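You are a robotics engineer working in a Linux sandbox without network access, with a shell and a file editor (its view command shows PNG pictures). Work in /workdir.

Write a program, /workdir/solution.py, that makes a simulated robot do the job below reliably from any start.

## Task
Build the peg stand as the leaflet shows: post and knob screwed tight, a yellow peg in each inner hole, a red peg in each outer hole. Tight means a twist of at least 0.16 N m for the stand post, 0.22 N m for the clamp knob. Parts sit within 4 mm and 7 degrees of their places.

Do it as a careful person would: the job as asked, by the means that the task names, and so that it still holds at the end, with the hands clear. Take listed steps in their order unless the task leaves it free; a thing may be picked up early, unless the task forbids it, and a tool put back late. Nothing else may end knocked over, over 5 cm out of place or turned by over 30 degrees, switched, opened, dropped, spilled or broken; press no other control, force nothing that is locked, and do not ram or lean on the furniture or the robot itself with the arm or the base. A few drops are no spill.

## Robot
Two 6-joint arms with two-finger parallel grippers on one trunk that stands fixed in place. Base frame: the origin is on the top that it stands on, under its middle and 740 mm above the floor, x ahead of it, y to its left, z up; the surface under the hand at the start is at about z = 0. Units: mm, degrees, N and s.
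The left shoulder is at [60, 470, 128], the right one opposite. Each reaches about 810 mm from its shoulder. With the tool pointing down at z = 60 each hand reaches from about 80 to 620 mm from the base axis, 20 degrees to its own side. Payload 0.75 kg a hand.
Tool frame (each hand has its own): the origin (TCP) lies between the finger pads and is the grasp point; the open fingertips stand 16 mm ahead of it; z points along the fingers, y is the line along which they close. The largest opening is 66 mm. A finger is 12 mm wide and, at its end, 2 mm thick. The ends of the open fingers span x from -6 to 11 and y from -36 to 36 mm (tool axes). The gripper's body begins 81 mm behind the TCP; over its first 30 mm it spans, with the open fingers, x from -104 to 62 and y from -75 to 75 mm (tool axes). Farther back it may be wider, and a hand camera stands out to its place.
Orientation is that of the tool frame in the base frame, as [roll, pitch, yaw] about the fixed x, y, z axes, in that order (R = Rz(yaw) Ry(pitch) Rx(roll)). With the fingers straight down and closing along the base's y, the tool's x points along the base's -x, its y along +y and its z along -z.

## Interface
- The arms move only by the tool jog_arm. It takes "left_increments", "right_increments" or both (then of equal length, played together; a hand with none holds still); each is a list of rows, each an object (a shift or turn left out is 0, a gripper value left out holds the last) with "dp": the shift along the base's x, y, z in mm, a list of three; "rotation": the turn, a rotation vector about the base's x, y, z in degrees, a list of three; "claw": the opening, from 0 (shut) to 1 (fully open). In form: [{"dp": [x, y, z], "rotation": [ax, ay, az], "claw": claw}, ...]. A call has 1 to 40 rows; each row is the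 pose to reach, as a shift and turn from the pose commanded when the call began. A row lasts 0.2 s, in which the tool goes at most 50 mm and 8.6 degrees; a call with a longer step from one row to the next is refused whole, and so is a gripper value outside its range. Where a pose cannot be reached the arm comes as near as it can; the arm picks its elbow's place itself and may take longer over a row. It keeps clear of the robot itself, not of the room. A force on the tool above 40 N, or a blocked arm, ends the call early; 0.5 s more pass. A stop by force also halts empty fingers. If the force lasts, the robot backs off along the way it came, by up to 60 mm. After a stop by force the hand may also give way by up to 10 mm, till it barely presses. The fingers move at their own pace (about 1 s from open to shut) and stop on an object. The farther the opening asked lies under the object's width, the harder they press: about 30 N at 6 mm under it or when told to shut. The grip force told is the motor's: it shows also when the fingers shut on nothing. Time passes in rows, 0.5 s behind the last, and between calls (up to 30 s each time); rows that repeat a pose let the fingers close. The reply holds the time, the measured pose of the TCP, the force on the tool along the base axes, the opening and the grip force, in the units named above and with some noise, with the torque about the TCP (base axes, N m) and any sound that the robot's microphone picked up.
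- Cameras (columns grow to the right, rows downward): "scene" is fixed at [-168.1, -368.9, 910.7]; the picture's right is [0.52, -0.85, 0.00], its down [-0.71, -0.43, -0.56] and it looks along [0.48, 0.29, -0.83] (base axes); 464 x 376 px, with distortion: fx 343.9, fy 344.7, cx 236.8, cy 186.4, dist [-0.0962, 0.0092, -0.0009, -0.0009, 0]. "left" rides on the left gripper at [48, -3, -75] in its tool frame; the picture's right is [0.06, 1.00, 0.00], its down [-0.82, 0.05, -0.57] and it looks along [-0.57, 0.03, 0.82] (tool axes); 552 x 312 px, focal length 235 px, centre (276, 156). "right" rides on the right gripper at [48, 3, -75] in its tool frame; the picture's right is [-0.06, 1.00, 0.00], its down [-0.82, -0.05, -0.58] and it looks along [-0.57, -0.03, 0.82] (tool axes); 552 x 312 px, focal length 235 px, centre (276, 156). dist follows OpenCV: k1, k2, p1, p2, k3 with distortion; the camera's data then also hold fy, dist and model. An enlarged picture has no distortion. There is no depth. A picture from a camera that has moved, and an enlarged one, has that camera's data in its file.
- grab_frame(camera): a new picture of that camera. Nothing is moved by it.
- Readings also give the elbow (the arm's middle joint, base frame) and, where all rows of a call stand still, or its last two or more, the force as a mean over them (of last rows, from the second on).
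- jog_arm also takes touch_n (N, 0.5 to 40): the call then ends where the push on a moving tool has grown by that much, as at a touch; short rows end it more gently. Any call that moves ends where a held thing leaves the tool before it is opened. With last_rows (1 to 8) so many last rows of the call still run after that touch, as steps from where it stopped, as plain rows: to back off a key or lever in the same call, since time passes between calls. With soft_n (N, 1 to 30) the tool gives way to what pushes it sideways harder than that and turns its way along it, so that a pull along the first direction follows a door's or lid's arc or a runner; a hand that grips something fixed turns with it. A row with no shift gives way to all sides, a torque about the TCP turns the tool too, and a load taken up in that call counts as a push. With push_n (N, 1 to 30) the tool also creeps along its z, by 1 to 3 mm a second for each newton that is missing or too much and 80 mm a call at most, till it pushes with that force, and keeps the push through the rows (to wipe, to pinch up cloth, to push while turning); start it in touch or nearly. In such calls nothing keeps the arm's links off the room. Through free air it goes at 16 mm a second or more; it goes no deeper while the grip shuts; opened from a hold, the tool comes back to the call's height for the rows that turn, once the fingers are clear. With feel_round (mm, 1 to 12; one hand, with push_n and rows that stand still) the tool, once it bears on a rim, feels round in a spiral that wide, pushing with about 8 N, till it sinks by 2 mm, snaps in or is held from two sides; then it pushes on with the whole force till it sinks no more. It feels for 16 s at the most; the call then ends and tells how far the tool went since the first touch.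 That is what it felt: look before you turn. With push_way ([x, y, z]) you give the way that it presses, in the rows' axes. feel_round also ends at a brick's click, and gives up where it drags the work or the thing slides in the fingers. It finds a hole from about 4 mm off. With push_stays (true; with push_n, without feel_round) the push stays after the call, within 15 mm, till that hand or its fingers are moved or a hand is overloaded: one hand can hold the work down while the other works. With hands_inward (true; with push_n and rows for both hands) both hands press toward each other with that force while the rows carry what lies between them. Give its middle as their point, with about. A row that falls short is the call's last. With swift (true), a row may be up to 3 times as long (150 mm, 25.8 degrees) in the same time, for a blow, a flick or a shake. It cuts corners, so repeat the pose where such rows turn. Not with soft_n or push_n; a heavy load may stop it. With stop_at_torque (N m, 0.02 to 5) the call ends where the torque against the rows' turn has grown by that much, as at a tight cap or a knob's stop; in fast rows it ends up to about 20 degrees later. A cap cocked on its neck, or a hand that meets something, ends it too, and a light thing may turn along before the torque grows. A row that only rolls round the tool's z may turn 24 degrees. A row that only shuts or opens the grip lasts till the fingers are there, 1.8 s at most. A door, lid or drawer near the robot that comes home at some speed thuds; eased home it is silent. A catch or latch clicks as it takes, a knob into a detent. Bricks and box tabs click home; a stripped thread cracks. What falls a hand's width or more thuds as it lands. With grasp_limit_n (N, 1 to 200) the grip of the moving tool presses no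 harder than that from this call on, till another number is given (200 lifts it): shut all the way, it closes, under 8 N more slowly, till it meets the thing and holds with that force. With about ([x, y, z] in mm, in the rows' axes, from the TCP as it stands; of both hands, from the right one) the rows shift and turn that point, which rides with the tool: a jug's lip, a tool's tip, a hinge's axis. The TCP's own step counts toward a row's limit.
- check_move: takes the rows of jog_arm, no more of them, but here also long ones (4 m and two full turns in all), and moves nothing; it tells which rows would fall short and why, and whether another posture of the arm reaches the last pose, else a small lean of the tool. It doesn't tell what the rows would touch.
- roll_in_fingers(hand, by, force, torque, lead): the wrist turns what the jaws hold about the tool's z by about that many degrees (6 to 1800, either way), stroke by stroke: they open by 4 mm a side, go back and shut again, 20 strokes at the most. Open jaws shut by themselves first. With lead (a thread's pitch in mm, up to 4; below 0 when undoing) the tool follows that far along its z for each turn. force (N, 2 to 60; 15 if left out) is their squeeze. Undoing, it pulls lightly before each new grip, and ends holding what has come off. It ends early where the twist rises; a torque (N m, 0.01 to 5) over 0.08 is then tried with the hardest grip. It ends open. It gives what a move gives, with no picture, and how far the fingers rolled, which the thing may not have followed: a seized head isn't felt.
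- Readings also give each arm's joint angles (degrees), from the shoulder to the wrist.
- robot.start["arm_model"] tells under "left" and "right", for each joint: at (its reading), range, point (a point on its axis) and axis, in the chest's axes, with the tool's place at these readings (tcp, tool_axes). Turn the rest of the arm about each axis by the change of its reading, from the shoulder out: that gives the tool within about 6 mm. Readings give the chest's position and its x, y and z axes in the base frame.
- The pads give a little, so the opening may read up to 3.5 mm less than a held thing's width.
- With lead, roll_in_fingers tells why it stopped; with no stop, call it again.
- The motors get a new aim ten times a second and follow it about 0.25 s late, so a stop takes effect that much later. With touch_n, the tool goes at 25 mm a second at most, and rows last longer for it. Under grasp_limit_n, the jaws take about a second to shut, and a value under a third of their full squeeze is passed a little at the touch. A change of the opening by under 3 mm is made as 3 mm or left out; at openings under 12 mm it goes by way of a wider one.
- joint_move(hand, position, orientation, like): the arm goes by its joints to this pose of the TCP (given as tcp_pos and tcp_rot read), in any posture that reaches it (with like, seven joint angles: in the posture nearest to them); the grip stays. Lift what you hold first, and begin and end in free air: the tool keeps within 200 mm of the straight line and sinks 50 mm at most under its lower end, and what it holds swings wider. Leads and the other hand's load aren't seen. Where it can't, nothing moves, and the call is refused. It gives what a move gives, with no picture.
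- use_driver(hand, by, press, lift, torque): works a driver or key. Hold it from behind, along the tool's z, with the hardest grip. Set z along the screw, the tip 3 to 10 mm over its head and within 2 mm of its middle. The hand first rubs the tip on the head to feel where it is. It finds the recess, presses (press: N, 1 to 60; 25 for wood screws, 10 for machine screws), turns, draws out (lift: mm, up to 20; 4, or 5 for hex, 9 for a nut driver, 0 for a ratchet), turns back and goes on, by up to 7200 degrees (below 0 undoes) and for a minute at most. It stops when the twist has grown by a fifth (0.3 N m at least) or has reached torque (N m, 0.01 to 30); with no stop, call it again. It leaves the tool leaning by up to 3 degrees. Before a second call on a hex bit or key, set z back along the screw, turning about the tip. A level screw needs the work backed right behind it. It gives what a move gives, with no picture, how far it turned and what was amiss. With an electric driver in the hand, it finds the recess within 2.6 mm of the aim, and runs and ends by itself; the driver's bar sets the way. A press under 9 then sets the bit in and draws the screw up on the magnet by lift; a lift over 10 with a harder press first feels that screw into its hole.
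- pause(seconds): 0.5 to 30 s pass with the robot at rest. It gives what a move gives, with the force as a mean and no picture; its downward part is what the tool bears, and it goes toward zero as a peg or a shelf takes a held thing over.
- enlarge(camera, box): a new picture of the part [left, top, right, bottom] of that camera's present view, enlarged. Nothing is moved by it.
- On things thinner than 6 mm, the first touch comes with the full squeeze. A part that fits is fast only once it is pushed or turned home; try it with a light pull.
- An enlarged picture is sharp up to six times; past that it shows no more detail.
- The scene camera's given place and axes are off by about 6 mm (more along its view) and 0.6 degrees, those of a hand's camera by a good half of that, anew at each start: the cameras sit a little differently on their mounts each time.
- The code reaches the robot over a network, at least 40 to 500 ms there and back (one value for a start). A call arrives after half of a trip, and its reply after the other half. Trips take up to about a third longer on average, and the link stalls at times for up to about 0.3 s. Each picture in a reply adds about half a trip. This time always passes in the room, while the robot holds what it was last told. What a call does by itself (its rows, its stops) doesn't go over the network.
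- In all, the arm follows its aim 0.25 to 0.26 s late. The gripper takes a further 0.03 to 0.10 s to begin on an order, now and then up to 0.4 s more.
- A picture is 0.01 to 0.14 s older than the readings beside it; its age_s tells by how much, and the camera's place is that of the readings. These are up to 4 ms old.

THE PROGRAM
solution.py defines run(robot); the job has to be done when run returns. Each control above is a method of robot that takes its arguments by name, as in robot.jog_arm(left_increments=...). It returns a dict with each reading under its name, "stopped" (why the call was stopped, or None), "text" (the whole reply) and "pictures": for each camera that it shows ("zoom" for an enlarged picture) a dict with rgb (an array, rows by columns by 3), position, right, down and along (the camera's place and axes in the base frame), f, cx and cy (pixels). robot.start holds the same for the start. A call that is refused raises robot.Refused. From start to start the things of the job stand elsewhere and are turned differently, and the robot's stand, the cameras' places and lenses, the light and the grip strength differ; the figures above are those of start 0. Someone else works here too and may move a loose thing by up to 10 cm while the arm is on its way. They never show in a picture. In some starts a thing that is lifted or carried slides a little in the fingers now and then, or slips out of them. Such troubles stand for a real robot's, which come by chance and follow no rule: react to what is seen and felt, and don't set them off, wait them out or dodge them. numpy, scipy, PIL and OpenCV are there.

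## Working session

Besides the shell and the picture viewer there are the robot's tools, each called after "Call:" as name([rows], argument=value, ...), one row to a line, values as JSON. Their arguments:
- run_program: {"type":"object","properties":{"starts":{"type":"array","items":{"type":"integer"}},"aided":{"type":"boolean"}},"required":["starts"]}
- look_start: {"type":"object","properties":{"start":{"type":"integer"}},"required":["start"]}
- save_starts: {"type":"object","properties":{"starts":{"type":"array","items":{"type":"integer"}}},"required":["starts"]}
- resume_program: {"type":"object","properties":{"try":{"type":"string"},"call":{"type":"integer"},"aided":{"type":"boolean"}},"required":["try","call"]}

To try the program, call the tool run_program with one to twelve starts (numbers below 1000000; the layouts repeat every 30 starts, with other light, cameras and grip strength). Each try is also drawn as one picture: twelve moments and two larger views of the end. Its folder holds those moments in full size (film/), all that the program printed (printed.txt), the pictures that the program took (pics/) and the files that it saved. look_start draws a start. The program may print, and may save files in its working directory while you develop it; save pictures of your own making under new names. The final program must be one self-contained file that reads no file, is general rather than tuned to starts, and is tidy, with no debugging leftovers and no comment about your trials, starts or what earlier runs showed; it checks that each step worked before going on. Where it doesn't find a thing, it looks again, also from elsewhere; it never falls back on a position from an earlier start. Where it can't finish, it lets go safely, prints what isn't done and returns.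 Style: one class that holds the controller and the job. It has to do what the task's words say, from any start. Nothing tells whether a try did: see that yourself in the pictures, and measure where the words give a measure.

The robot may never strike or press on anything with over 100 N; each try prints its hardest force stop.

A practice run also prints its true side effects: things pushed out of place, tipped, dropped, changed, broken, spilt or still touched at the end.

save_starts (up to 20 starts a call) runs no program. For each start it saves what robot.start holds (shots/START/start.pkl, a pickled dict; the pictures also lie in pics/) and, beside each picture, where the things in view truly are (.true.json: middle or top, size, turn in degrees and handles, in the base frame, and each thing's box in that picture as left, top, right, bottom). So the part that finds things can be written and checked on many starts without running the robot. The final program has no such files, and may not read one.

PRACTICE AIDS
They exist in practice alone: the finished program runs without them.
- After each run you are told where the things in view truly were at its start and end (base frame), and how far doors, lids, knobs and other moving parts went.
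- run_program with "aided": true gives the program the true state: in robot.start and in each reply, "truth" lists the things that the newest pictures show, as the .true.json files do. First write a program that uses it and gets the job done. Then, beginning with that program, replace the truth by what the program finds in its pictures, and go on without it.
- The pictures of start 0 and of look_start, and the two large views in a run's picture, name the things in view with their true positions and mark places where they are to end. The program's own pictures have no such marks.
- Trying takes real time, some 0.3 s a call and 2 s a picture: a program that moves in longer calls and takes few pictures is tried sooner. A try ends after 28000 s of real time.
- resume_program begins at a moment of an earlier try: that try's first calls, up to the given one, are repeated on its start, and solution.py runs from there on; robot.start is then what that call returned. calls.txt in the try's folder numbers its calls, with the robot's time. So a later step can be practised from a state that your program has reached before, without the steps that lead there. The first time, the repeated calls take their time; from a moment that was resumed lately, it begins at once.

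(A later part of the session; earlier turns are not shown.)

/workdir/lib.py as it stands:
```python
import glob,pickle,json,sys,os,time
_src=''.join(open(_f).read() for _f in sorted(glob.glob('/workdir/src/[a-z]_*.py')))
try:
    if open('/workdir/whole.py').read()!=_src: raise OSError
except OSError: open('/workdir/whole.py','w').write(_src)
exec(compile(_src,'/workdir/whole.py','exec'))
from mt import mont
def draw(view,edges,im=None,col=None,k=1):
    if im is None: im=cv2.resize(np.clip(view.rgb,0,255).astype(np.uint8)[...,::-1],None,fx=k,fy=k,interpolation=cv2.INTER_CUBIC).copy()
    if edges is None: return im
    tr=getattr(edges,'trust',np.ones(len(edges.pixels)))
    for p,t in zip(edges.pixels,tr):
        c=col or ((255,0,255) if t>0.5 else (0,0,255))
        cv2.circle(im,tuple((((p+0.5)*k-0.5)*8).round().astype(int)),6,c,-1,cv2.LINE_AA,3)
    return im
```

```bash
cd /workdir && cat src/f_grasp.py && sed -n 1,189p src/b_shape.py | grep -n "" | sed -n 60,150p
```

```text
# ---------------------------------------------------------------- grasps and seats

ROUND = spin(Z, np.arange(0, 360, 15) * DEG)
ALIKE = {**dict.fromkeys(SHAPES, ROUND), "hub": np.array(QUARTERS), "arm": np.eye(4)[None]}  # turns that change nothing
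# Where the pads may close: the point between them, the line along which they close, the width there, and a cost
# for putting the part in when it is held there.
PEG_HOLDS = [((0, 0, 67), Y, 25, 0)]
HOLDS = {"post": [((0, 0, z), Y, 22, abs(z - 105) / 60) for z in (75, 105, 135)],
         "hub": [((0, 0, 13), Y, 58, 0), ((-21, 0, 13), Y, 17, 0.8)],
         "knob": [((0, 0, 14), Y, 31.8, 0), ((0, 0, 2), Y, 48.4, 3)],
         "arm": [((21, 0, -6), Y, 14.8, 0), ((45, 0, -6), Y, 27, 0.8), ((89, 0, -6), Y, 27, 2.5),
                 ((43, 0, -6), Z, 11.3, 1), ((89, 0, -6), Z, 11.3, 2.5)],
         "red": PEG_HOLDS, "yellow": PEG_HOLDS}
GOOD_ENOUGH, TOO_DEAR = 5.5, 14.0  # costs of a move: up to which it is made with one grasp, and at all
BACK, RISE = 55.0, 60.0  # how far the hand stands off before it grasps, and how far it lifts


def seat(on, places, depth, play, pivot, rest=0.0, gap=0.0, tip=(0, 0, 0), aim=0.6):
    """How a part fits on another. Its tip, aimed that closely, sinks by depth; it is let go from a gap and rests
    that much above its place until it is screwed down; and it has some play about a pivot."""
    return Record(on=on, places=places, depth=depth, play=spread(*play), pivot=np.array(pivot, float), rest=rest,
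                  gap=gap, tip=np.array(tip, float), aim=aim)


SEATS = {"post": seat("foot", [pose(26.3 * Z)], 8.7, (0.3, (0.8, 0.8, 0)), 5 * Z, rest=5.0),
         "hub": seat("post", [pose(200 * Z)], 46.0, ((0.8, 0.8, 0.3), (0.7, 0.7, 4)), 0 * Z, gap=4.0),
         "arm": seat("hub", [Q @ pose([12.15, 0, 34]) for Q in QUARTERS], 18.0, ((0.4, 0.4, 0.8), (1.2, 2.5, 1.2)),
                     (6.5, 0, -20), tip=(6.5, 0, -29.6), aim=0.45),
         "knob": seat("post", [pose(234 * Z)], 4.3, (0.7, (2, 2, 0)), 0 * Z, rest=7.7),
         **{colour: seat("arm", [pose([x, 0, -50.6])], 50.3, (0.6, (3, 3, 0)), 50 * Z, gap=3.0, aim=0.9)
            for colour, x in (("yellow", 63), ("red", 115))}}
# What is screwed: the twist it needs (N m), the height of the TCP on it, its width there, its pitch, the most strokes.
SCREWS = {"post": Record(twist=0.16, height=208.0, width=32.0, pitch=1.25, strokes=9),
          "knob": Record(twist=0.22, height=23.0, width=31.8, pitch=1.0, strokes=15)}


@functools.lru_cache(maxsize=None)
def grasps(kind):
    """The tool's poses in a part's frame at which the hand holds it and touches it nowhere else."""
    found, points = [], SHAPES[kind].skin
    for (centre, across, width, lever), side, depth in itertools.product(HOLDS[kind], (1, -1), (7, 11, 13.5)):
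        hand = gripper(width + 3.6)
        for angle in np.arange(-170 if kind in ("arm", "hub") and centre[0] else 0, 181, 10) * DEG:
            way = hinge(across, -angle) @ np.cross(across, X)
            T = pose(centre - depth * way, np.c_[np.cross(side * across, way), side * across, way])
            inside = carry(inverse(T), points)
            if clearance(hand.ends.planes, inside).min() > 1.3 and clearance(hand.bulk.planes, inside).min() > 5:
                found.append(Record(T=T, width=width, opening=float(np.clip(width + 16, 36, 66)), lever=lever,
                                    cost=((depth - 7) / 5) ** 2, tilt=abs(angle), askew=np.eye(4)))
    return found


@functools.lru_cache(maxsize=None)
def loose_grasps(kind):
    """The grasps, and more with the hand leaning sideways, so that the part turns as the fingers close."""
    leans = [spin(X, angle * DEG, 7 * Z) for angle in (-14, 14)]
    return grasps(kind) + [Record(**{**vars(hold), "T": hold.T @ S, "askew": S, "cost": hold.cost + 4})
                           for hold in grasps(kind) for S in leans]


@functools.lru_cache(maxsize=None)
def lying(kind):
    """The poses over the mat's middle in which a part can be put down."""
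    model, found = SHAPES[kind], []
    for R, level, period in RESTS[kind] + [(LYING, 0, 360)] * (kind == "hub"):
        if level < 50 and not (kind == "arm" and 0.3 < abs(R[2, 1]) < 0.9):
            T = lay_down(model, pose(R=R) @ pose(-model.middle), [])
            found += list(spin(Z, np.arange(0, period, 30) * DEG) @ T)
    return np.array(found)


def cheapest_hold(own, steps, limit=TOO_DEAR):
    """The cost and first stance of the best hold, each with its own cost, for all of the steps (see stances)."""
    bound, found = own + sum(step.bound for step in steps), None
    for (k,) in cheapest(bound, 200):
        if bound[k] > limit - 0.3:
            break
        if all(step.best(k) for step in steps) and own[k] + sum(step.best(k).cost for step in steps) < limit:
            limit, found = own[k] + sum(step.best(k).cost for step in steps), steps[0].best(k)
    return limit, found
60:            points.append(p[filled % 2 == 1])
61:            ways.append(np.tile(unit(b - a), (len(points[-1]), 1)))
62:    return points, ways
63:
64:
65:def skin(solids, step):
66:    """Points all over the surfaces of convex solids, about a step apart."""
67:    points = []
68:    for corners in solids:
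69:        for triangle in corners[ConvexHull(corners).simplices]:
70:            count = 1 + int(np.linalg.norm(triangle - np.roll(triangle, 1, 0), axis=1).max() / (0.7 * step))
71:            weights = np.array([(i, j, count - i - j) for i in range(count + 1) for j in range(count + 1 - i)])
72:            points.append(weights @ triangle / count)
73:    points = np.vstack([*solids, *points])
74:    return points[np.unique((points / step).round(), axis=0, return_index=True)[1]]
75:
76:
77:def body(solids):
78:    """A thing made of convex solids."""
79:    corners = np.vstack(solids)
80:    return Record(solids=solids, planes=stack_faces(solids), corners=corners,
81:                  middle=(corners.min(0) + corners.max(0)) / 2, radius=norm(np.ptp(corners, axis=0)) / 2)
82:
83:
84:def shape(tint, profile=(), blocks=(), pockets=(), circles=(), walls=(), slack=0.12):
85:    """A body with edges: blocks, a turned profile of (radius, z) about its z axis, marked circles, and plain walls."""
86:    blocks, pockets = list(blocks), list(pockets)
87:    drums = [(a, b) for a, b in zip(profile, profile[1:]) if b[1] > a[1]]
88:    points, ways = block_edges(blocks, pockets) if blocks else ([], [])
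89:    for radius, z, *centre in [*profile, *circles]:
90:        centre = np.array(centre or (0, 0))
91:        points.append(ring(radius, z, max(12, int(6.3 * radius)), centre))
92:        ways.append(unit(np.cross(Z, points[-1] - [*centre, z])))
93:    model = body(blocks + [np.vstack([ring(*a, 20), ring(*b, 20)]) for a, b in drums] + list(walls))
94:    model.tint, model.drums, model.points, model.ways = np.float32(tint), drums, np.vstack(points), np.vstack(ways)
95:    model.slack = slack
96:    return model
97:
98:
99:GREEN, WHITE, RED, YELLOW = (-1, 1, 0), (0.2, 0.3, 0.5), (1, -1, 0), (0.5, 0.5, -1)
100:WOOD, BLACK = (1, 0, -0.7), (-0.33,) * 3
101:QUARTERS = [spin(Z, k * math.pi / 2) for k in range(4)]
102:PEG_PROFILE = [(5, 0), (7, 5), (7, 42.4), (8.25, 42.4), (8.25, 48.3), (12.5, 61.6), (12.5, 72.2), (9.2, 76)]
103:FOOT_RADIUS, DISH_RADIUS = 85, 81
104:RIM = np.array([ring(radius, z, 24) for radius in (DISH_RADIUS + 0.7, FOOT_RADIUS) for z in (12, 21.7)])
105:SHAPES = {
106:    "foot": shape(GREEN, [(FOOT_RADIUS, 0), (FOOT_RADIUS, 12), (24, 12), (12, 26), (3.6, 26), (3.6, 40)], slack=0.25,
107:                  circles=[(FOOT_RADIUS, 21.7), (DISH_RADIUS, 21.7), (DISH_RADIUS, 12)],
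108:                  walls=[RIM[:, [i - 1, i]].reshape(-1, 3) for i in range(24)]),
109:    "post": shape(WHITE, [(11, 0), (11, 192), (16, 198), (16, 200), (3, 200), (3, 245), (2.2, 246)]),
110:    "hub": shape(GREEN, [(10.4, 21.6), (10.4, 34)], circles=[(4.4, 34), (4.4, 0)],
111:                 blocks=[carry(Q, block(-29, 29, -8.5, 8.5, 0, 22)) for Q in QUARTERS[:2]],
112:                 pockets=[carry(Q, block(11.8, 25.4, -5.4, 5.4, 4, 22)) for Q in QUARTERS]),
113:    "knob": shape(GREEN, [(24.2, 0.2), (24.2, 4.1), (15.9, 4.1), (15.9, 19.6)], circles=[(4.2, 19.6), (4.2, 0.2)]),
114:    "arm": shape(WHITE, circles=[(8.9, z, x, 0) for z in (-0.3, -11.6) for x in (63, 115)],
115:                 blocks=[block(33, 133, -13.5, 13.5, -11.6, -0.3), block(0, 33, -7.4, 7.4, -11.6, -0.3),
116:                         block(0, 12.9, -5.1, 5.1, -29.6, -11.6)]),
117:    "red": shape(RED, PEG_PROFILE),
118:    "yellow": shape(YELLOW, PEG_PROFILE),
119:}
120:for _model in SHAPES.values():
121:    _model.skin = np.vstack([skin(_model.solids, max(5.0, _model.radius / 16)), _model.points[::5]])
122:
123:PALM = [block(-36, 36, -75, 75, -135, -81), block(-104, -36, -28, 28, -135, -81), block(30, 62, -16, 16, -112, -66),
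124:        block(-36, 36, -36, 36, -235, -135)]
125:FINGERTIP = np.array([2.0, 0.0, 16.0])
126:HAND_EXTREMES = np.array([(0, -75, -76, 1), (0, 75, -76, 1), (-104, 0, -76, 1), (62, 0, -61, 1), (2, 0, 16.5, 1)])
127:FOREARM_BODY, UPPER_ARM_BODY = body([block(-36, 36, -36, 36, -20, 300)]), body([block(-40, 50, -40, 40, -40, 330)])
128:FOREARM_BODY.skin = skin(FOREARM_BODY.solids, 15.0)
129:TRUNK = body([np.vstack([ring(45, 0, 12), ring(45, 500, 12, (-60, 0))]),
130:              *(np.vstack([ring(95, 0, 12, (60, y)), ring(70, 170, 12, (60, y))]) for y in (-470, 470))])
131:TRUNK.skin = skin(TRUNK.solids, 20.0)
132:MAT_TOP, CELL, ELBOW_RADIUS = 8.0, 30.0, 55.0
133:
134:# The workplace in the frame of the mat: what is fixed on the mat, what stands round it, and the walls.
135:MAT_SIZE, TABLE_SIZE = np.array([170.5, 380.5]), np.array([410.0, 680.0])
136:MAT = shape((-1, 0.3, 0.3), blocks=[block(*np.outer(MAT_SIZE, (-1, 1)).flat, 0, MAT_TOP - 0.5)], slack=1.5)
137:RAILS = [shape(WOOD, blocks=[block(-150, 69.5, y - 5, y + 5, MAT_TOP, 29.5)], slack=1.0) for y in (202, 278.5)]
138:RACKS = [shape(WOOD, blocks=[block(x - 15, x + 15, -354, -172, MAT_TOP, 54)], slack=1.0) for x in (-57.7, -122.5)]
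139:CHOCK = body([block(55, 65, -170, -160, MAT_TOP, 24)])
140:LEAFLET = body([np.array([(x, y, z) for x, z in ((185, 0), (245, 285), (400, 285), (400, 0)) for y in (-10, 420)], float)])
141:CLOTH = body([block(-140, 90, 440, 650, 0, 120)])
142:FURNITURE = np.vstack([*(skin(model.solids, 6) for model in (*RAILS, *RACKS, CHOCK)), skin(LEAFLET.solids + CLOTH.solids, 20),
143:                       MAT.points[MAT.points[:, 2] > 7][::6]])
144:
145:
146:def taper(opening, side, sections):
147:    """A piece of one finger in the tool's frame, from its cross sections {z: (x range, y range past the opening)}."""
148:    return np.array([[sections[z][0][i], side * (opening / 2 + sections[z][1][j]), z]
149:                     for i in (0, 1) for j in (0, 1) for z in sections])
150:
```

```bash
cd /workdir && cat src/c_vision.py src/e_world.py; cat devjob.py; cat sm lg; ls runs | tail -12
```

```text
# ---------------------------------------------------------------- pictures and edges

def make_view(picture):
    R = np.c_[picture["right"], picture["down"], picture["along"]].astype(float)
    u, _, vt = np.linalg.svd(R)
    rgb = cv2.GaussianBlur(np.asarray(picture["rgb"], np.float32), (0, 0), 0.8)
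    return Record(rgb=rgb, f=float(picture["f"]), centre=np.array([picture["cx"], picture["cy"]]) - 0.5,
                  size=np.array(rgb.shape[1::-1]), told=pose(picture["position"], u @ vt))


def project(view, points):
    """Pixels of points given in the camera's frame."""
    return points[..., :2] / np.maximum(points[..., 2:], 1e-3) * view.f + view.centre


def sight_lines(view, pixels):
    pixels = np.asarray(pixels, float)
    return np.concatenate([(pixels - view.centre) / view.f, np.ones(pixels.shape[:-1] + (1,))], -1)


def sample(image, pixels):
    flat = np.asarray(pixels, np.float32).reshape(len(pixels), -1, 2)
    values = cv2.remap(image, flat, None, cv2.INTER_LINEAR, borderMode=cv2.BORDER_REPLICATE)
    return values.reshape(pixels.shape[:-1] + image.shape[2:])


def contour_lines(model, eye):
    """Points and directions along the lines where the turned surfaces curve out of sight."""
    points, ways = [], []
    off_axis = math.hypot(eye[0], eye[1])
    for (r0, z0), (r1, z1) in model.drums:
        radius = r0 + (r1 - r0) * (eye[2] - z0) / (z1 - z0)
        if abs(radius) >= off_axis:
            continue
        for side in (-1, 1):
            a = bearing(eye) + side * math.acos(radius / off_axis)
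            p0, p1 = (np.array([r * math.cos(a), r * math.sin(a), z]) for r, z in ((r0, z0), (r1, z1)))
            count = max(1, int(norm(p1 - p0)))
            points.append(p0 + np.outer((np.arange(count) + 0.5) / count, p1 - p0))
            ways.append(np.tile(unit(p1 - p0), (count, 1)))
    return points, ways


def visible_edges(view, model, T, screens=(), most=260):
    """The edge points of a model at T (in the camera's frame) that no (planes, pose) of screens hides."""
    eye = inverse(T)[:3, 3]
    points, ways = contour_lines(model, eye)
    points, ways = np.vstack([model.points, *points]), np.vstack([model.ways, *ways])
    seen = carry(T, points)
    pixels = project(view, seen)
    along = project(view, seen + 0.1 * ways @ T[:3, :3].T) - pixels
    stretch = np.linalg.norm(along, axis=1) * 10
    keep = (seen[:, 2] > 15) & (pixels > 3).all(1) & (pixels < view.size - 4).all(1)
    keep &= stretch > 0.15 * view.f / np.maximum(seen[:, 2], 1)
    length = np.cumsum(np.where(keep, stretch, 0))
    keep &= np.diff(length // max(2.5, length[-1] / (2 * most)), prepend=0) > 0
    index = np.flatnonzero(keep)
    if len(index):
        index = index[ray_entry(model.planes, eye, points[index], 0.25) > 1]
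    normals = unit(along[index][:, ::-1] * [1, -1])
    whole = len(index)
    for planes, S in screens:
        if len(index):
            to_screen = inverse(S)
            free = ray_entry(planes, to_screen[:3, 3], carry(to_screen, seen[index]), -0.6) > 1 - 2.0 / seen[index, 2]
            index, normals = index[free], normals[free]
    if len(index) < 6:
        return None
    scale = view.f / seen[index, 2]
    aside = normals * np.maximum(1.5, 0.6 * scale)[:, None]
    covered = [np.isfinite(ray_entry(model.planes, eye, carry(inverse(T), sight_lines(view, pixels[index] + s * aside))))
               for s in (-1, 1)]
    normals[covered[1] & ~covered[0]] *= -1
    return Record(points=points[index], pixels=pixels[index], normals=normals, outer=covered[0] != covered[1],
                  scale=scale, share=len(index) / whole, tint=model.tint, slack=model.slack)


def edge_strength(edges, step, level):
    """How much a colour step across each edge point looks like the part's edge (0 to 1)."""
    change = step / (level + 25)
    grey = change.mean(-1, keepdims=True)
    size = np.sqrt(grey[..., 0] ** 2 + 2 * ((change - grey) ** 2).sum(-1))
    shape_ = (-1,) + (1,) * (size.ndim - 1)
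    wrong_way = edges.outer.reshape(shape_) & (change @ edges.tint > 0.15 * size)
    return size, size ** 2 / (size ** 2 + 0.05 ** 2) * np.where(wrong_way, 0.25, 1.0)


def trace_edges(view, edges, reach, slide=(0, 0)):
    """Looks across each edge point for up to three colour steps within reach (pixels)."""
    offsets = np.arange(-reach - 3, reach + 4)
    tangents = edges.normals[:, ::-1] * [1, -1]
    base = edges.pixels + slide
    grid = (base[:, None, None] + offsets[:, None, None] * edges.normals[:, None, None]
            + np.array([-1.5, 0, 1.5])[:, None] * tangents[:, None, None])
    line = sample(view.rgb, grid).mean(2)
    step = line[:, 2:] - line[:, :-2]
    size, strength = edge_strength(edges, step, ndimage.uniform_filter1d(line, 7, axis=1)[:, 1:-1])
    raw = np.linalg.norm(step, axis=-1)
    left, mid, right = raw[:, :-2], raw[:, 1:-1], raw[:, 2:]
    place = offsets[2:-2] + np.clip(0.5 * (left - right) / np.minimum(left - 2 * mid + right, -1e-6), -0.6, 0.6)
    strength = np.where((mid >= left) & (mid > right), strength[:, 1:-1], 0)
    best = np.argsort(-strength * (1 + size[:, 1:-1]) / (1 + (place / reach) ** 2), axis=1)[:, :3]
    edges.found = (base * edges.normals).sum(1)[:, None] + np.take_along_axis(place, best, 1)
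    edges.weight = np.take_along_axis(strength, best, 1)


def best_slide(view, edge_sets, covariance):
    """The shift in the picture, within its likely range, at which the edges fit best."""
    reach = np.clip(3 * np.sqrt(np.diag(covariance)), 3, 70)
    stride = max(1.0, reach.max() / 20)
    shifts = np.stack(np.meshgrid(*(np.arange(-r, r + 0.1, stride) for r in reach)), -1).reshape(-1, 2)
    soft = cv2.GaussianBlur(view.rgb, (0, 0), 0.6 * stride + 0.4)
    score, count = 0, 0
    for edges in edge_sets:
        every = slice(None, None, 1 + len(edges.pixels) * len(edge_sets) // 160)
        few = Record(outer=edges.outer[every], tint=edges.tint)
        grid = edges.pixels[every, None] + shifts
        aside = edges.normals[every, None] * (0.7 * stride + 0.8)
        beyond, within = sample(soft, grid + aside), sample(soft, grid - aside)
        size = edge_strength(few, beyond - within, (beyond + within) / 2)
        gain = size[1] * size[0] / (size[0] + 0.12) * np.where(few.outer, 1.0, 0.6)[:, None]
        score, count = score + gain.sum(0), count + len(gain)
    distance = np.einsum("ni,ij,nj->n", shifts, np.linalg.inv(covariance + np.eye(2)), shifts)
    return shifts[np.argmax(score / count * np.exp(-distance / 60))]


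def edge_equations(view, edges, T, blur):
    """Normal equations for a small motion of the part in the camera's frame, and the share of edges that fit."""
    seen = carry(T, edges.points)
    miss = edges.found - (project(view, seen) * edges.normals).sum(1)[:, None]
    width = np.hypot(blur, 0.2 * edges.scale)
    odds = edges.weight * np.exp(-0.5 * (miss / width[:, None]) ** 2)
    trust = odds.sum(1) / (odds.sum(1) + 0.12)
    miss = (odds * miss).sum(1) / (odds.sum(1) + 1e-9)
    push = np.c_[edges.normals, -(edges.normals * seen[:, :2]).sum(1) / seen[:, 2]] * (view.f / seen[:, 2:])
    rows = np.c_[push, np.cross(seen, push)]
    weight = trust * min(0.5, 16 / len(miss)) / ((0.5 * blur) ** 2 + (edges.slack * edges.scale) ** 2)
    edges.trust, edges.miss = trust, miss
    return (rows.T * weight) @ rows, rows.T @ (weight * miss), float(trust.mean())


# ---------------------------------------------------------------- the estimate of where everything is
# A tree of frames (hands, cameras, parts) with one covariance over all their errors.

def reserve(world, sd):
    at = slice(len(world.cov), len(world.cov) + len(sd))
    world.cov = np.pad(world.cov, (0, len(sd)))
    world.cov[at, at] = np.diag(np.square(sd))
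    return at


def put(world, name, parent, T, sd, model=None):
    """Starts the estimate of a frame afresh at T in its parent's frame; sd is in its own axes."""
    node = world.nodes.get(name)
    if node is None:
        node = world.nodes[name] = Record(at=reserve(world, sd), model=model, hand=None)
    node.parent, node.T = parent, T
    reset(world, node.at, sd)
    return node


def reset(world, at, sd):
    world.cov[at], world.cov[:, at] = 0, 0
    world.cov[at, at] = np.diag(np.square(sd))


def locate(world, name, delta=None, known=None):
    """A frame's pose with the errors delta, and how a change of these moves it (as a twist in the base frame)."""
    size = len(world.cov)
    if name is None:
        return np.eye(4), np.zeros((6, size))
    if known is not None and name in known:
        return known[name]
    node = world.nodes[name]
    own = np.zeros(node.at.stop - node.at.start) if delta is None else delta[node.at]
    if node.hand:
        G = np.zeros((6, size))
        T, G[:, node.at] = true_tool(node, node.errors + own)
    else:
        above, G = locate(world, node.parent, delta, known)
        T, G = above @ node.T @ nudge(own), G.copy()
        G[:, node.at] += adjoint(T)
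    if known is not None:
        known[name] = T, G
    return T, G


def where(world, name, within=None):
    T = locate(world, name)[0]
    return T if within is None else inverse(locate(world, within)[0]) @ T


def fade(world, arm, travel):
    """Forgets that part of an arm's error which changes as its joints travel."""
    at, kept = slice(arm.at.stop - 6, arm.at.stop), math.exp(-travel / (50 * DEG))
    arm.errors[-6:] *= kept
    world.cov[at] *= kept
    world.cov[:, at] *= kept
    world.cov[at, at] += np.diag(ARM_ERRORS[-6:] ** 2) * (1 - kept ** 2)


def loosen(world, name, sd, frame=None):
    """Admits that a frame may have moved by sd: in the given frame, else about its middle in the base's axes."""
    node, T = world.nodes[name], where(world, name)
    A = adjoint(inverse(T) @ (pose(carry(T, node.model.middle)) if frame is None else frame))
    world.cov[node.at, node.at] += (A * np.square(sd)) @ A.T


def hand_over(world, name, parent):
    """Lets a frame ride on another parent from now on, keeping what is known of it."""
    node = world.nodes[name]
    (T, G), (above, G_above) = locate(world, name), locate(world, parent)
    change = np.eye(len(world.cov))
    change[node.at] = adjoint(inverse(T)) @ (G - G_above)
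    world.cov = change @ world.cov @ change.T
    node.parent, node.T = parent, inverse(above) @ T


def doubt(world, name, within, point=(0, 0, 0)):
    """The covariance of a frame's point and turn against another frame, in the base's axes."""
    T, G = locate(world, name)
    J = adjoint(pose(-carry(T, point))) @ (G - locate(world, within)[1])
    return J @ world.cov @ J.T


def absorb(world, delta, cov):
    world.cov = (cov + cov.T) / 2
    for node in world.nodes.values():
        if node.hand:
            node.errors = node.errors + delta[node.at]
        else:
            node.T = node.T @ nudge(delta[node.at])


def correct(world, rows, misses, sd):
    """One linear measurement: rows @ errors = misses, within sd."""
    gain = world.cov @ rows.T @ np.linalg.inv(rows @ world.cov @ rows.T + np.diag(np.square(sd)))
    absorb(world, gain @ misses, world.cov - gain @ rows @ world.cov)


def relative(world, sight, delta, known):
    """A sighted part's pose in the camera's frame, and how the errors move it there."""
    (C, G_camera), (T, G) = (locate(world, n, delta, known) for n in (sight.view.camera, sight.name))
    return inverse(C) @ T, adjoint(inverse(C)) @ (G - G_camera)


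def find_edges(world, sight, delta, known):
    T, J = relative(world, sight, delta, known)
    to_camera = inverse(known[sight.view.camera][0])
    middle, near = carry(T, sight.model.middle), []
    for owner, model, place in sight.view.screens:
        if owner != sight.name or model is not sight.model:
            S = to_camera @ locate(world, owner, delta, known)[0] @ place
            centre = carry(S, model.middle)
            foot = middle * np.clip(centre @ middle / (middle @ middle), 0, 1)
            if norm(centre - foot) < model.radius + sight.model.radius * norm(foot) / norm(middle):
                near.append((model.planes, S))
    sight.edges = visible_edges(sight.view, sight.model, T, near)
    return T, J


def pixel_rows(view, seen):
    """How the pixel of a point moves with a twist in the camera's frame."""
    push = np.c_[np.eye(2), -seen[:2] / seen[2]] * view.f / seen[2]
    return np.c_[push, push @ cross_matrix(-seen)]


def pixel_doubt(sight, T, J, cov):
    rows = pixel_rows(sight.view, carry(T, sight.edges.points.mean(0))) @ J
    return rows, rows @ cov @ rows.T


def sighting(view, name, model):
    return Record(view=view, name=name, model=model, quality=0.0, edges=None)


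def rough_fit(world, sights):
    """Slides each part into its place in the picture, the least doubtful first."""
    delta, cov, waiting = np.zeros(len(world.cov)), world.cov, []
    known = {}
    for sight in sights:
        T, J = find_edges(world, sight, delta, known)
        if sight.edges is not None:
            sight.doubt = math.sqrt(np.trace(pixel_doubt(sight, T, J, cov)[1]))
            waiting.append((sight.doubt / (np.ptp(sight.edges.pixels, axis=0).min() + 5) / sight.edges.share, sight))
    waiting = [sight for _, sight in sorted(waiting, key=lambda pair: pair[0])]
    for sight in waiting:
        if sight.doubt < 2.5:
            continue
        T, J = find_edges(world, sight, delta, {})
        if sight.edges is None:
            continue
        rows, flat = pixel_doubt(sight, T, J, cov)
        if np.trace(flat) > 2.5 ** 2:
            normals = sight.edges.normals
            noise = 2.0 ** 2 * np.linalg.inv(normals.T @ normals / len(normals) + 1e-3 * np.eye(2))
            gain = cov @ rows.T @ np.linalg.inv(flat + noise)
            delta, cov = delta + gain @ best_slide(sight.view, [sight.edges], flat), cov - gain @ rows @ cov
    return delta, waiting


def fit(world, sights, least=0.55):
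    """Fits the parts' edges in the pictures. Gives the errors, their covariance and how surprising they are."""
    delta, sights = rough_fit(world, sights)
    size = len(world.cov)
    information, pull = np.zeros((size, size)), np.zeros(size)
    for reach, blurs, floor in ((9, (4.5, 3.2, 2.3), 0), (6, (2.2, 1.7, 1.3), 0), (4, (1.2, 1.0), 0.8 * least),
                                (3, (0.9, 0.9), least)):
        known = {}
        for sight in sights:
            find_edges(world, sight, delta, known)
            sight.quality = 0.0
        sights = [s for s in sights if s.edges is not None]
        for sight in sights:
            trace_edges(sight.view, sight.edges, reach)
        for blur in blurs:
            information, pull, known = np.zeros((size, size)), np.zeros(size), {}
            for sight in sights:
                T, J = relative(world, sight, delta, known)
                H, g, sight.quality = edge_equations(sight.view, sight.edges, T, blur)
                if sight.quality >= floor:
                    information += J.T @ H @ J
                    pull += J.T @ g
            pull = np.linalg.solve(np.eye(size) + information @ world.cov, pull + information @ delta)
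            delta = world.cov @ pull
    return delta, np.linalg.solve(np.eye(size) + world.cov @ information, world.cov), float(delta @ pull)
"""development wrapper: logging and checkpoints"""
from lib import *
import traceback
np.set_printoptions(linewidth=200,suppress=True,precision=1)
KIND={'weighted foot':'foot','arm hub':'hub','clamp knob':'knob','red hanging peg':'red','yellow hanging peg':'yellow','peg arm':'arm','stand post':'post'}
class Tap:
    def __init__(s,robot,n=0): s.r=robot; s.n=n; s.start=robot.start; s.Refused=robot.Refused; s.t=0; s.truth=robot.start.get('truth'); s.last=None; pickle.dump(robot.start,open('start.pkl','wb')) if not hasattr(robot,'replay') else 0
    def __getattr__(s,name):
        if name.startswith('__'): raise AttributeError(name)
        def f(**k):
            s.n+=1
            try: r=getattr(s.r,name)(**k)
            except s.Refused as e: note('REFUSED',name,e); raise
            s.t=r.get('time_s',s.t); s.truth=r.get('truth',s.truth); s.last=r
            if name!='enlarge':
                with open('calls.pkl','ab') as fh: pickle.dump((s.n,name,k,{a:b for a,b in r.items() if a not in('text','pictures','truth')}),fh)
            extra=[l for l in r['text'].split('\n') if not l.startswith(('stops so far','left_','right_','time_s','chest','left joints','right joints')) and name!='enlarge']
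            if extra or r.get('stopped'): note('  <%s>'%name,r.get('stopped'),' | '.join(extra)[:300])
            return r
        return f
CUR=[None]; LOG=[]
def note(*a):
    if not LOG: LOG.append(open('log.txt','a'))
    t=CUR[0]; print('[%d %.0fs]'%(t.n,t.t) if t else '',*[round(x,2) if isinstance(x,float) else x for x in a],file=LOG[0],flush=True)
import lib; lib.note=note
def pr(T): return '%s %s'%(T[:3,3],Rotation.from_matrix(T[:3,:3]).as_euler('xyz',degrees=True))
def restore(s,f):
    s.__dict__.update(pickle.load(open(f,'rb')))
    for n,p in s.world.nodes.items():
        if n in PARTS: p.model=SHAPES[PARTS[n]]
class Dev(PegStand):
    def __init__(s,robot,state=None):
        tap=CUR[0]=Tap(robot)
        if state:
            restore(s,state); tap.n=s.n; s.robot=tap; getattr(lib,'upgrade',lambda s:0)(s); s.read(robot.start)
        else: super().__init__(tap)
    def save(s,tag):
        s.n=s.robot.n; d={k:v for k,v in s.__dict__.items() if k!='robot' and not callable(v)}
        pickle.dump(d,open(f'ck_{tag}.pkl','wb')); note('checkpoint',tag,'call',s.n)
    def match(s,view,*a,**k):
        r=super().match(view,*a,**k); im=draw(view,None)
        os.makedirs('o',exist_ok=True)
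        for x in view.sights: draw(view,x.edges,im)
        cv2.imwrite('o/%04d.jpg'%s.robot.n,im,[1,85])
        note('  see',view.camera[0],'f%d'%view.f,'chi %.0f'%view.surprise,' '.join('%s:%.0f'%(x.name.replace(' fingers','F').replace(' ','').replace('yellow','y').replace('red','r'),100*x.quality) for x in view.sights if x.edges.share>0.2 and x.name!='mat'),'mat',[int(100*x.quality) for x in view.sights if x.name=='mat' and len(x.edges.points)>25])
        return r
    def terr(s,n):
        """estimate less truth"""
        if n not in s.parts: return ''
        c=carry(s.at(n),s.parts[n].model.middle); tr=[t for t in s.robot.truth or [] if KIND.get(t['name'])==PARTS[n]]
        if not tr: return '%s at %s'%(n,c)
        t=min(tr,key=lambda t:norm(t['centre']-c))
        return '%s true %s tilt %s yaw %.0f err %s dtilt %.1f'%(n,np.array(t['centre']),t['tilt'],t['yaw'],c-t['centre'],angle_between(s.at(n)[:3,2],Z)/DEG-t['tilt'])
    def est(s,n):
        T=s.at(n); return '%s mid %s z %s yaw %.1f'%(n,carry(T,s.parts[n].model.middle),T[:3,2]/DEG,bearing(T[:3,0])/DEG)
    def err(s,h,T):
        A=s.at(h); return '%s %s'%(A[:3,3]-T[:3,3],turn_vector(A@inverse(T))/DEG)
    def F(s,h): return 'F %s M %s'%(s.arms[h].force,(s.arms[h].torque*100))
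    def lead(s,h,path,push=None,**k):
        a=s.arms[h]; before=(a.q.copy(),a.lag.copy(),a.touching,a.drag.copy()); r=super().lead(h,path,push,**k)
        with open('leads.pkl','ab') as fh: pickle.dump((s.robot.n,h,before,np.array(path),push,a.q.copy(),bool(r['stopped']),a.held),fh)
        return r
    def glide(s,h,goal,*a,**k):
        d=goal[:3,3]-s.at(h)[:3,3]; r=super().glide(h,goal,*a,**k); note('   glide',h[0],d,'err',s.err(h,goal),'F',s.arms[h].force,'push' if 'push' in k else ''); return r
    def roll(s,h,*a,**k):
        r=super().roll(h,*a,**k); note('   roll',h[0],'%.0f'%(s.arms[h].q[5]/DEG),'twist %.2f'%s.twist(h),'F',s.arms[h].force,'open',s.arms[h].opening); return r
    def set_jaws(s,h,o,*a):
        r=super().set_jaws(h,o,*a); note('   jaws',h[0],o,'->',s.arms[h].opening,r[h+'_gripper_force']); return r
    def travel(s,h,g):
        n=s.robot.n; t=time.process_time(); super().travel(h,g); note('   travel',h[0],traceback.extract_stack()[-2].name,g/DEG,'calls',s.robot.n-n,'miss %.1f'%sweep(g-s.arms[h].q),'cpu %.1f'%(time.process_time()-t))
    def look(s,h,n,*a):
        r=super().look(h,n,*a); note('    ',s.terr(n)); return r
    def see_stand(s,h,p):
        r=super().see_stand(h,p); n=s.arms[other_hand(h)].held or list(s.seated)[-1]; note('    ',s.terr(n))
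        so=getattr(s,'socket',None)
        if so and so.on in s.parts and n in s.parts:
            T=inverse(so.T)@s.at(n,so.on); tip=SEATS[PARTS[n]].tip
            note('    ',s.terr(so.on),'| tip',carry(T,tip)-tip,'lean',T[:2,2]/DEG,'sd',np.sqrt(np.diag(doubt(s.world,n,so.on,tip))[:3]))
        return r
    def pick(s,n,st):
        note('PICK',n,st.hand,'cost %.1f'%st.cost,'w',st.hold.width,'T',st.hold.T[:3,3],'tilt %.0f'%(st.hold.tilt/DEG)); super().pick(n,st); note('  picked, slip',s.err(st.hand,s.at(n)@st.hold.T))
    def insert(s,st,so):
        s.socket=so; note('INSERT',s.arms[st.hand].held,st.hand,so.on,so.index,'cost %.1f'%st.cost); super().insert(st,so)
    def put_down(s,st): note('PUT DOWN',st.hand,pr(inverse(s.mat)@st.frame)); super().put_down(st)
    def next_step(s):
        s.steps=getattr(s,'steps',0)+1; s.save('%02d'%s.steps); st=super().next_step()
        if st: note('STEP',st.func.__name__,st.args)
        if getattr(s,'fails',0)>=getattr(lib,'STOP_FAILS',99) or (st and getattr(lib,'STOP_AT',None) in [(st.func.__name__,st.args[0])]): raise Stop
        return st
    def recover(s):
        e=sys.exc_info()[1]; s.fails=getattr(s,'fails',0)+1
        note('TROUBLE',e,[f.name for f in traceback.extract_tb(e.__traceback__)][1:]); super().recover()
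class Stop(BaseException): pass
def go(robot,state=None):
    j=Dev(robot,state)
    if state: j.survey=lambda:0; j.fails=0
    try: j.work()
    except Stop: print('stopped')
    except Exception: note('CRASH',traceback.format_exc()); print('CRASH',traceback.format_exc()[-400:])
#!/bin/bash
# one-line summary of each try of a run
for d in /workdir/runs/$1_*; do echo "== $(basename $d): $(grep -E 'STEP|TROUBLE|CRASH|PUT DOWN' $d/log.txt | sed -E "s/^\[([0-9]+) [0-9]+s\] /\1:/; s/STEP //; s/fit_part \('(.)[a-z]*',\)/\U\1/; s/slide_stand.*/slide/; s/screw .*/screw/; s/PUT DOWN.*/down/; s/seek \('([a-z0-9 ]*).*/seek \1/; s/TROUBLE (.*) \[.*'([a-z_]*)'\]/!!\1@\2/" | tr '\n' ' ')"; done
#!/bin/bash
# lg run from to [width]
awk -v a=$2 -v b=$3 '{n=substr($1,2)+0; if(n>=a&&n<=b) print}' /workdir/runs/$1/log.txt | grep -v checkpoint | sed -E 's/(left|right)F:[0-9]+ ?//g; s/ +/ /g; s/\[ /[/g; s/ \]/]/g' | cut -c1-${4:-170}
031_start60
031_start61
032_start60
032_start61
033_start60
033_start61
033_start64
033_start68
033_start72
033_start73
033_start77
033_start82
```

```bash
cd /workdir && ./sm 033; ./lg 033_start82 325 365 190
```

```text
== 033_start60: 27:slide 36:down 42:slide 58:P 89:screw 148:H 181:A 187:!!the arm 1 lies otherwise than planned@pick 187:A 190:!!the arm 3 lies otherwise than planned@pick 190:A 195:!!the arm 2 lies otherwise than planned@pick 196:A 
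== 033_start61: 27:slide 44:P 48:!!the post is not where it was@lose 48:seek post 50:P 83:screw 142:H 176:A 216:A 249:A 257:!!the arm 4 lies otherwise than planned@pick 257:A 297:A 339:K 345:!!the knob lies otherwise than planned@pick 345:K 
== 033_start64: 27:slide 41:P 55:!!it found no way there; nothing moved@_answer 56:P 82:!!the post does not sit in its place@check_seat 82:P 124:screw 185:H 274:!!the hub does not go in@insert 275:H 
== 033_start68: 27:slide 43:P 75:screw 138:H 143:!!the hub is not where it was@lose 143:seek hub 145:H 173:!!the hub does not sit in its place@check_seat 173:H 201:A 234:A 363:!!the arm 2 does not go in@insert 365:A 
== 033_start72: 27:slide 37:down 44:slide 59:P 91:screw 147:H 182:A 228:A 245:!!it found no way there; nothing moved@_answer 246:A 267:A 309:A 454:!!the arm 3 does not go in@insert 456:A 593:!!the arm 3 does not go in@insert 595:A 
== 033_start73: 27:slide 36:down 42:slide 55:P 91:screw 150:!!the post does not sit in its place@check_seat 150:P 194:!!the post does not go in@insert 195:P 224:!!the post does not go in@insert 225:P 
== 033_start77: 27:slide 42:P 76:screw 135:!!the post does not sit in its place@check_seat 135:P 181:!!the post does not go in@insert 182:P 220:!!the post does not go in@insert 221:P 
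== 033_start82: 27:slide 37:down 45:slide 54:down 61:slide 76:P 117:screw 174:H 208:A 246:A 323:A 455:!!the arm 4 does not go in@insert 457:A 572:!!the arm 4 does not go in@insert 574:A 683:!!the arm 4 does not go in@insert 685:A 
[325 560s] travel r park [-9.1 -23.6 99.4 1.8 105.7 -8.1] calls 2 miss 6.7 cpu 0.0
[326 561s] jaws l 36.0 -> 35.7 0.1
[329 572s] travel l pick [-61.8 -30.7 148.8 16.3 55. -66.5] calls 3 miss 10.0 cpu 0.5
[330 572s] see l f394 chi 1 arm4:87 mat [84, 86, 86]
[330 572s] arm 4 true [247. 313. 10.] tilt 5 yaw -8 err [2.9 -0.7 0.2] dtilt -0.4
[331 574s] glide l [9.5 -2.4 -31.1] err [1.2 0.3 0.6] [-0.4 0.1 0.3] F [-1.9 -2.1 2.8] 
[332 574s] see l f351 chi 11 arm3:87 arm4:86 mat [68, 71, 85]
[332 574s] arm 4 true [247. 313. 10.] tilt 5 yaw -8 err [2.7 -1.4 -1.1] dtilt -0.1
[333 576s] glide l [3.7 -0.9 -20.] err [0.4 0.2 -0.4] [0.3 -0. -0.2] F [0.4 -1.3 3.9] 
[334 578s] jaws l 0 -> 13.7 33.1
[335 580s] glide l [0. 0. 60.] err [-0.8 -0.9 0.] [-0. -0. -1.] F [-0.6 -0.5 -4.4] 
[336 580s] see l f331 chi 3 foot:72 arm4:85 mat [85, 87, 86]
[336 580s] arm 4 true [247. 312. 70.] tilt 5 yaw -9 err [3.2 -1.4 -0.4] dtilt -0.7
[336 580s] picked, slip [-1. -0.1 0.6] [0.7 0.3 0.4]
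[336 580s] INSERT arm 4 left hub 2 cost 0.1
[339 590s] travel l insert [-63. 18.7 51.3 23. 109.4 -87.5] calls 3 miss 15.1 cpu 0.4
[340 590s] see l f333 chi 9 post:66 hub:87 arm2:83 arm3:88 arm4:81 mat [87, 88, 87]
[340 590s] arm 4 true [365. 140. 293.] tilt 1 yaw 27 err [3.2 -0.3 -0.9] dtilt 0.7
[341 591s] jaws r 66 -> 66.1 0.0
[343 599s] travel r watch [46.2 8.2 77.2 47.1 55.9 -116.3] calls 2 miss 11.2 cpu 0.0
[344 599s] see r f555 chi 16 post:66 hub:87 arm1:87 arm2:89 arm4:83 mat [87, 85, 88]
[344 599s] arm 4 true [365. 140. 293.] tilt 1 yaw 27 err [2. -1.5 -0.] dtilt -0.1
[344 599s] hub true [294. 104. 252.] tilt 2 yaw -63 err [2.4 -1.7 -0.4] dtilt 0.0 | tip [1.7 -0.6 37.8] lean [0.8 -1.1] sd [0.2 0.3 0.2]
[345 601s] glide l [-2.1 -0.1 -7.6] err [-0.4 -0.6 -0.7] [0.4 0.2 -0.1] F [6. -10.1 5.1] 
[346 601s] see l f419 chi 15 post:68 hub:85 arm1:89 arm2:83 arm4:78 mat [88, 88]
[347 601s] see r f554 chi 2 post:64 hub:88 arm1:85 arm2:88 arm4:85 mat [87, 85, 89]
[347 601s] arm 4 true [363. 139. 286.] tilt 2 yaw 27 err [1.7 -2.1 -0.3] dtilt -0.1
[347 601s] hub true [294. 104. 252.] tilt 2 yaw -63 err [2.5 -2. -0.2] dtilt 0.3 | tip [-0.9 -0.3 29.4] lean [0.2 -0.5] sd [0.1 0.2 0.2]
[348 603s] glide l [0.6 0.8 -2.4] err [-0.4 0.1 0.6] [-0. 0.2 -0.1] F [5.6 -11.4 4.4] 
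[349 604s] glide l [0.6 -0.1 -3.6] err [-0.3 -0.3 0.8] [-0.1 -0. 0.2] F [3.9 -10.3 5.3] 
[350 605s] glide l [0.4 0.3 -3.3] err [-0.3 0.7 -0.9] [-0.1 -0.1 -0.3] F [4.3 -11. 5.2] 
[351 606s] glide l [-0. -0.6 9.4] err [0.5 0.6 1.2] [0.1 -0.1 -0.1] F [-5.1 9.9 -6.1] 
[352 608s] glide l [-0.3 -0.7 -7.2] err [-0.4 -0.9 -0.7] [-0.2 0.1 -0.] F [5.4 -9.7 5.7] 
[353 609s] glide l [0.5 0.9 -1.8] err [0.5 -0.2 -0.3] [0.1 -0.1 0.1] F [5.8 -10.6 5.1] 
[354 610s] glide l [-0.9 0.2 8.8] err [-0.5 0.1 0.3] [0. 0.1 0.] F [-4.1 8.9 -6.8] 
[355 612s] glide l [0.8 -0.1 -6.3] err [-0.8 -0.9 0.5] [-0.3 0.4 -0.1] F [4.6 -10.7 5.5] 
[356 613s] glide l [0.9 0.9 -3.] err [0.5 1.1 0.1] [0.1 -0.2 0.2] F [5.6 -9.5 4.7] 
[357 615s] glide l [0.4 -0. -10.5] err [0. 0.1 -0.8] [0. -0.1 0.1] F [4.8 -11. 5.1] push
[358 615s] see r f555 chi 12 post:68 hub:86 arm1:86 arm2:87 arm4:83 mat [87, 85, 89]
[358 615s] arm 4 true [364. 141. 267.] tilt 3 yaw 27 err [2.2 -2.2 0.3] dtilt -0.3
[358 615s] hub true [295. 104. 252.] tilt 2 yaw -63 err [1.4 -1.4 -0.5] dtilt -0.1 | tip [0.6 -0.4 10.7] lean [-0.8 0.2] sd [0.3 0.8 0.4]
[359 617s] glide l [0.4 -0. -12.2] err [-0.5 0.5 7.1] [-1.1 -0.6 -0.] F [5.1 -9.8 9.2] push
[360 617s] see r f554 chi 4 post:68 hub:87 arm1:87 arm2:86 arm4:84 mat [87, 85, 88]
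[360 617s] arm 4 true [364. 141. 262.] tilt 4 yaw 27 err [2.3 -2.1 0.3] dtilt -0.6
[360 617s] hub true [295. 105. 251.] tilt 1 yaw -62 err [1.8 -2.3 0.1] dtilt -0.5 | tip [0.4 -0.7 6.8] lean [-2.6 2.3] sd [0.3 0.8 0.4]
[361 619s] glide l [-0. -0.1 -10.3] err [-0.2 1. 10.6] [-1.4 -0.8 0.1] F [3.9 -8.4 9.6] push
[362 619s] see r f554 chi 3 post:67 hub:86 arm1:87 arm2:86 arm4:84 mat [87, 87, 88]
[362 619s] arm 4 true [364. 141. 262.] tilt 5 yaw 27 err [2.1 -1.8 0.5] dtilt -0.2
[362 619s] hub true [295. 105. 251.] tilt 1 yaw -62 err [1.7 -2.4 0.3] dtilt -0.5 | tip [0.5 -0.7 6.8] lean [-2.7 3.8] sd [0.3 0.8 0.4]
[363 621s] glide l [0. 0. 25.2] err [-0.2 0.3 0.6] [0.3 0. 0.1] F [-4.4 9. -6.4] 
[364 621s] see l f328 chi 9 post:68 hub:86 arm2:85 arm4:82 mat [88, 87, 87]
[364 621s] arm 4 true [364. 141. 288.] tilt 5 yaw 27 err [2.9 -0.4 -0.2] dtilt 0.0
[365 621s] see r f555 chi 9 post:68 hub:87 arm1:87 arm2:85 arm4:83 mat [87, 85, 88]
[365 621s] arm 4 true [364. 141. 288.] tilt 5 yaw 27 err [1.7 -1. 0.4] dtilt -0.6
[365 621s] hub true [294. 104. 252.] tilt 2 yaw -61 err [2.4 -1.9 -0.3] dtilt 0.1 | tip [1.6 -0.1 31.5] lean [-0.5 2.7] sd [0.2 0.2 0.2]
```

```bash
cd /workdir && for r in 61 68 72 82; do echo "== $r"; grep -E "INSERT arm|push$|\| tip|TROUBLE|jaws . 3" runs/033_start$r/log.txt | awk '/INSERT arm/{on=1; printf "\n%s %s%s %s %s: ",$1,$4,$5,$6,$8} /push$/{p=1} /\| tip/{ if(on&&p){ s=$0; sub(/.*\| tip/,"",s); sub(/ sd.*/,"",s); gsub(/ +/," ",s); gsub(/\[ /,"[",s); gsub(/ \]/,"]",s); sub(/ lean /,"",s); printf "%s;",s}; p=0}' | cut -c1-420; echo; done
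```

```text
== 61

[190 arm1 left 3:  [-0.4 0.3 11.2][0.2 -0.6]; [-1. 0.7 -0.5][0.7 -0.9];
[228 arm2 left 0:  [-0.5 -0.7 12.2][-0. 0.1]; [-0.1 -0.4 1.4][-1.2 -0.1];
[271 arm3 left 1:  [0.4 0.6 10.9][-0.1 -0.4]; [-0.1 -0.1 -0.][-0.6 -0.9];
[309 arm4 left 2:  [-0.3 0.5 12.3][-1.5 -0.8]; [0.5 0.6 0.4][-1. -1.];

== 68

[212 arm1 left 0:  [-1.3 -1.7 17.8][-2. 1.5]; [0. -0.7 7.3][-1.9 1.1]; [0.5 -0.7 1.4][-3. 1.3];
[248 arm2 left 2:  [0.6 -0.1 10.1][0. 0.1]; [0.7 0.3 2.5][-1.5 -0.1]; [0.9 0.7 2.7][-1.6 -0.6]; [0.5 1.4 11.1][-0.4 -0.5]; [0.7 0.4 2.9][-2.3 -1.2]; [0.8 0.7 2.7][-2.7 -1.6]; [0.5 -1.7 12.7][-1. -1.4]; [-1.7 -2.9 2.6][-2.6 -1.8]; [0. -1.9 2.9][-2.6 -1.9]; [1.2 -1.4 10.9][0. -1.6]; [-0. -2.1 2.8][-1.9 -2.2]; [0.2 -2.1 2.7][-1.4 -2.7]; [0.5 0.4 11.][-0.2 -0.1]; [0.7 0.5 2.5][-1.9 -0.6]; [0.8 0.8 2.8][-1.7 -1.5]; [-0. 0

== 72

[200 arm4 left 1:  [-0.4 0.2 10.8][-0.4 -0.3]; [-0.1 0.3 1.3][-0.5 -0.9];
[243 arm2 left 3: 
[246 arm2 left 3:  [0.3 -0.5 12.2][-0.8 0.1]; [0.3 -0.4 0.2][-1.3 0.3];
[282 arm1 left 0:  [0.5 -1. 12.1][0.1 0.4]; [0.7 -1. -1.][-0.2 0.6];
[323 arm3 left 2:  [-0.6 0.1 12.5][-2.1 -0.1]; [0.4 0. 6.][-4.2 -0.2]; [0.1 0.3 5.8][-4.6 -0.3]; [-0.8 1.2 13.5][-2.7 0.1]; [-0.9 1.4 11.][-2.7 0.1]; [-0.3 1.2 6.][-3.6 0.3]; [-0.1 1.2 5.7][-4.6 0.2]; [-0.8 0. 12.5][-0.5 -0.1]; [-0.6 -0. 6.6][-1.6 -0.2]; [-0.2 0.2 5.7][-3.9 -1.1]; [-1.6 -0.5 16.3][-2.6 -0.3]; [-0.9 -0.1 14.5][-3.3 -0.4]; [-0.2 -0.4 10.8][-1. -0.7]; [0.4 -0.1 6.2][-3.7 -0.5]; [0.5 0.1 6.][-4.5 -0.5]; 
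[456 arm3 left 2:  [-0.1 -0.3 12.3][-0.2 0.1]; [0.2 0.1 6.5][-3.6 -0.1]; [0.2 0.3 6.2][-4.7 -0.3]; [-0.1 -0.1 9.2][0.6 0.4]; [0.2 0.5 6.6][-2.6 0.1]; [0.4 0.4 6.4][-3.9 -0.1]; [0.1 0.4 11.4][-0.5 -1.2]; [-1.1 0.7 5.8][-3.4 -1.9]; [0. 0.4 6.3][-4.3 -1.6]; [-0.3 0.5 12.1][-1.4 -1.4]; [-0.5 0.6 6.1][-4. -1.5]; [-0.7 0.6 5.9][-4.5 -1.2]; [-0.6 -0.2 11.][0.1 0.2]; [0.4 -0.2 6.6][-3.1 -0.]; [0.4 -0.2 6.3][-5. -0.3]; [-0.9 

== 82

[219 arm1 left 0:  [0.5 0.3 12.2][-0.1 -0.1]; [0.5 0.3 1.9][0. -0.8];
[260 arm2 left 3:  [1. 1.2 17.6][-0.1 0.6]; [1. 1.2 17.6][0.8 0.9]; [0.6 1.7 17.5][0.1 0.3]; [0.8 1.7 17.6][1. 0.8]; [-0.2 0.3 9.7][0.2 0.5]; [-0.7 0.4 -0.][-0.3 0.1];
[336 arm4 left 2:  [0.6 -0.4 10.7][-0.8 0.2]; [0.4 -0.7 6.8][-2.6 2.3]; [0.5 -0.7 6.8][-2.7 3.8]; [-0.4 -0.8 10.][-0.6 0.]; [0.5 -0.7 6.4][-3.5 1.3]; [0.5 -0.6 6.4][-3.4 2.1]; [0. 0.5 11.6][-0.2 0.6]; [0.1 -0.2 6.7][-1.9 3.1]; [-0.2 -0.8 6.7][-2.5 5.3]; [1.1 0.5 11.6][-1.3 0.2]; [1.2 -0. 6.6][-1.8 3.]; [0.7 -0.4 6.7][-1.8 4.5]; [-0.5 -1. 10.4][-0.1 -0.1]; [0. -1.4 6.7][-2.7 1.5]; [0.2 -1.6 6.8][-3. 2.8]; [-0.3 -0.2 1
[457 arm4 left 1:  [-0.9 0.4 12.1][0.2 -0.8]; [-0.2 0.5 6.1][-2.6 -1.3]; [-0. 0.4 6.][-3.6 -1.4]; [-0.5 -0.1 10.5][-0.2 -0.9]; [-0. 0.5 6.2][-2.9 -1.8]; [0.1 0.7 5.9][-3.8 -1.8]; [-1. -0.4 12.][-1.3 -0.7]; [-0.8 0.1 5.8][-2.7 -0.9]; [-0.9 0.4 5.2][-3.8 -1.2]; [-1.3 -0.8 15.9][-1.8 -1.2]; [-1.5 -0.3 15.4][-2.6 -1.4]; [-0.6 0. 10.][-0.6 -1.1]; [0.3 0.9 5.9][-4.4 -1.6]; [0.2 0.9 6.][-4.9 -1.9]; [-0.6 -0. 10.9][-0.3 -1.3
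[574 arm4 left 1:  [-0. 0.3 11.3][-0.6 -1.3]; [-0. 0.7 6.6][-2.7 -2.2]; [0. 0.8 6.4][-4. -2.5]; [-0.1 -0.4 11.1][0.5 -0.3]; [0.1 0.3 6.4][-2.6 -1.2]; [0.1 0.5 6.2][-3.7 -1.4]; [0. -0. 12.1][-0.5 -0.4]; [-0.7 0.3 5.6][-3.4 -0.9]; [-0.3 0.3 5.7][-4.2 -0.7]; [-0.7 -0.4 12.][-0.3 -0.6]; [-1.1 -0.1 5.6][-2.6 -1.4]; [-0.8 -0.3 5.4][-3.9 -1.6]; [0.2 0. 10.5][-0.2 -0.9]; [0.3 0.6 6.2][-3.4 -1.8]; [0.6 0.4 6.2][-4.7 -2.5]; [-
```

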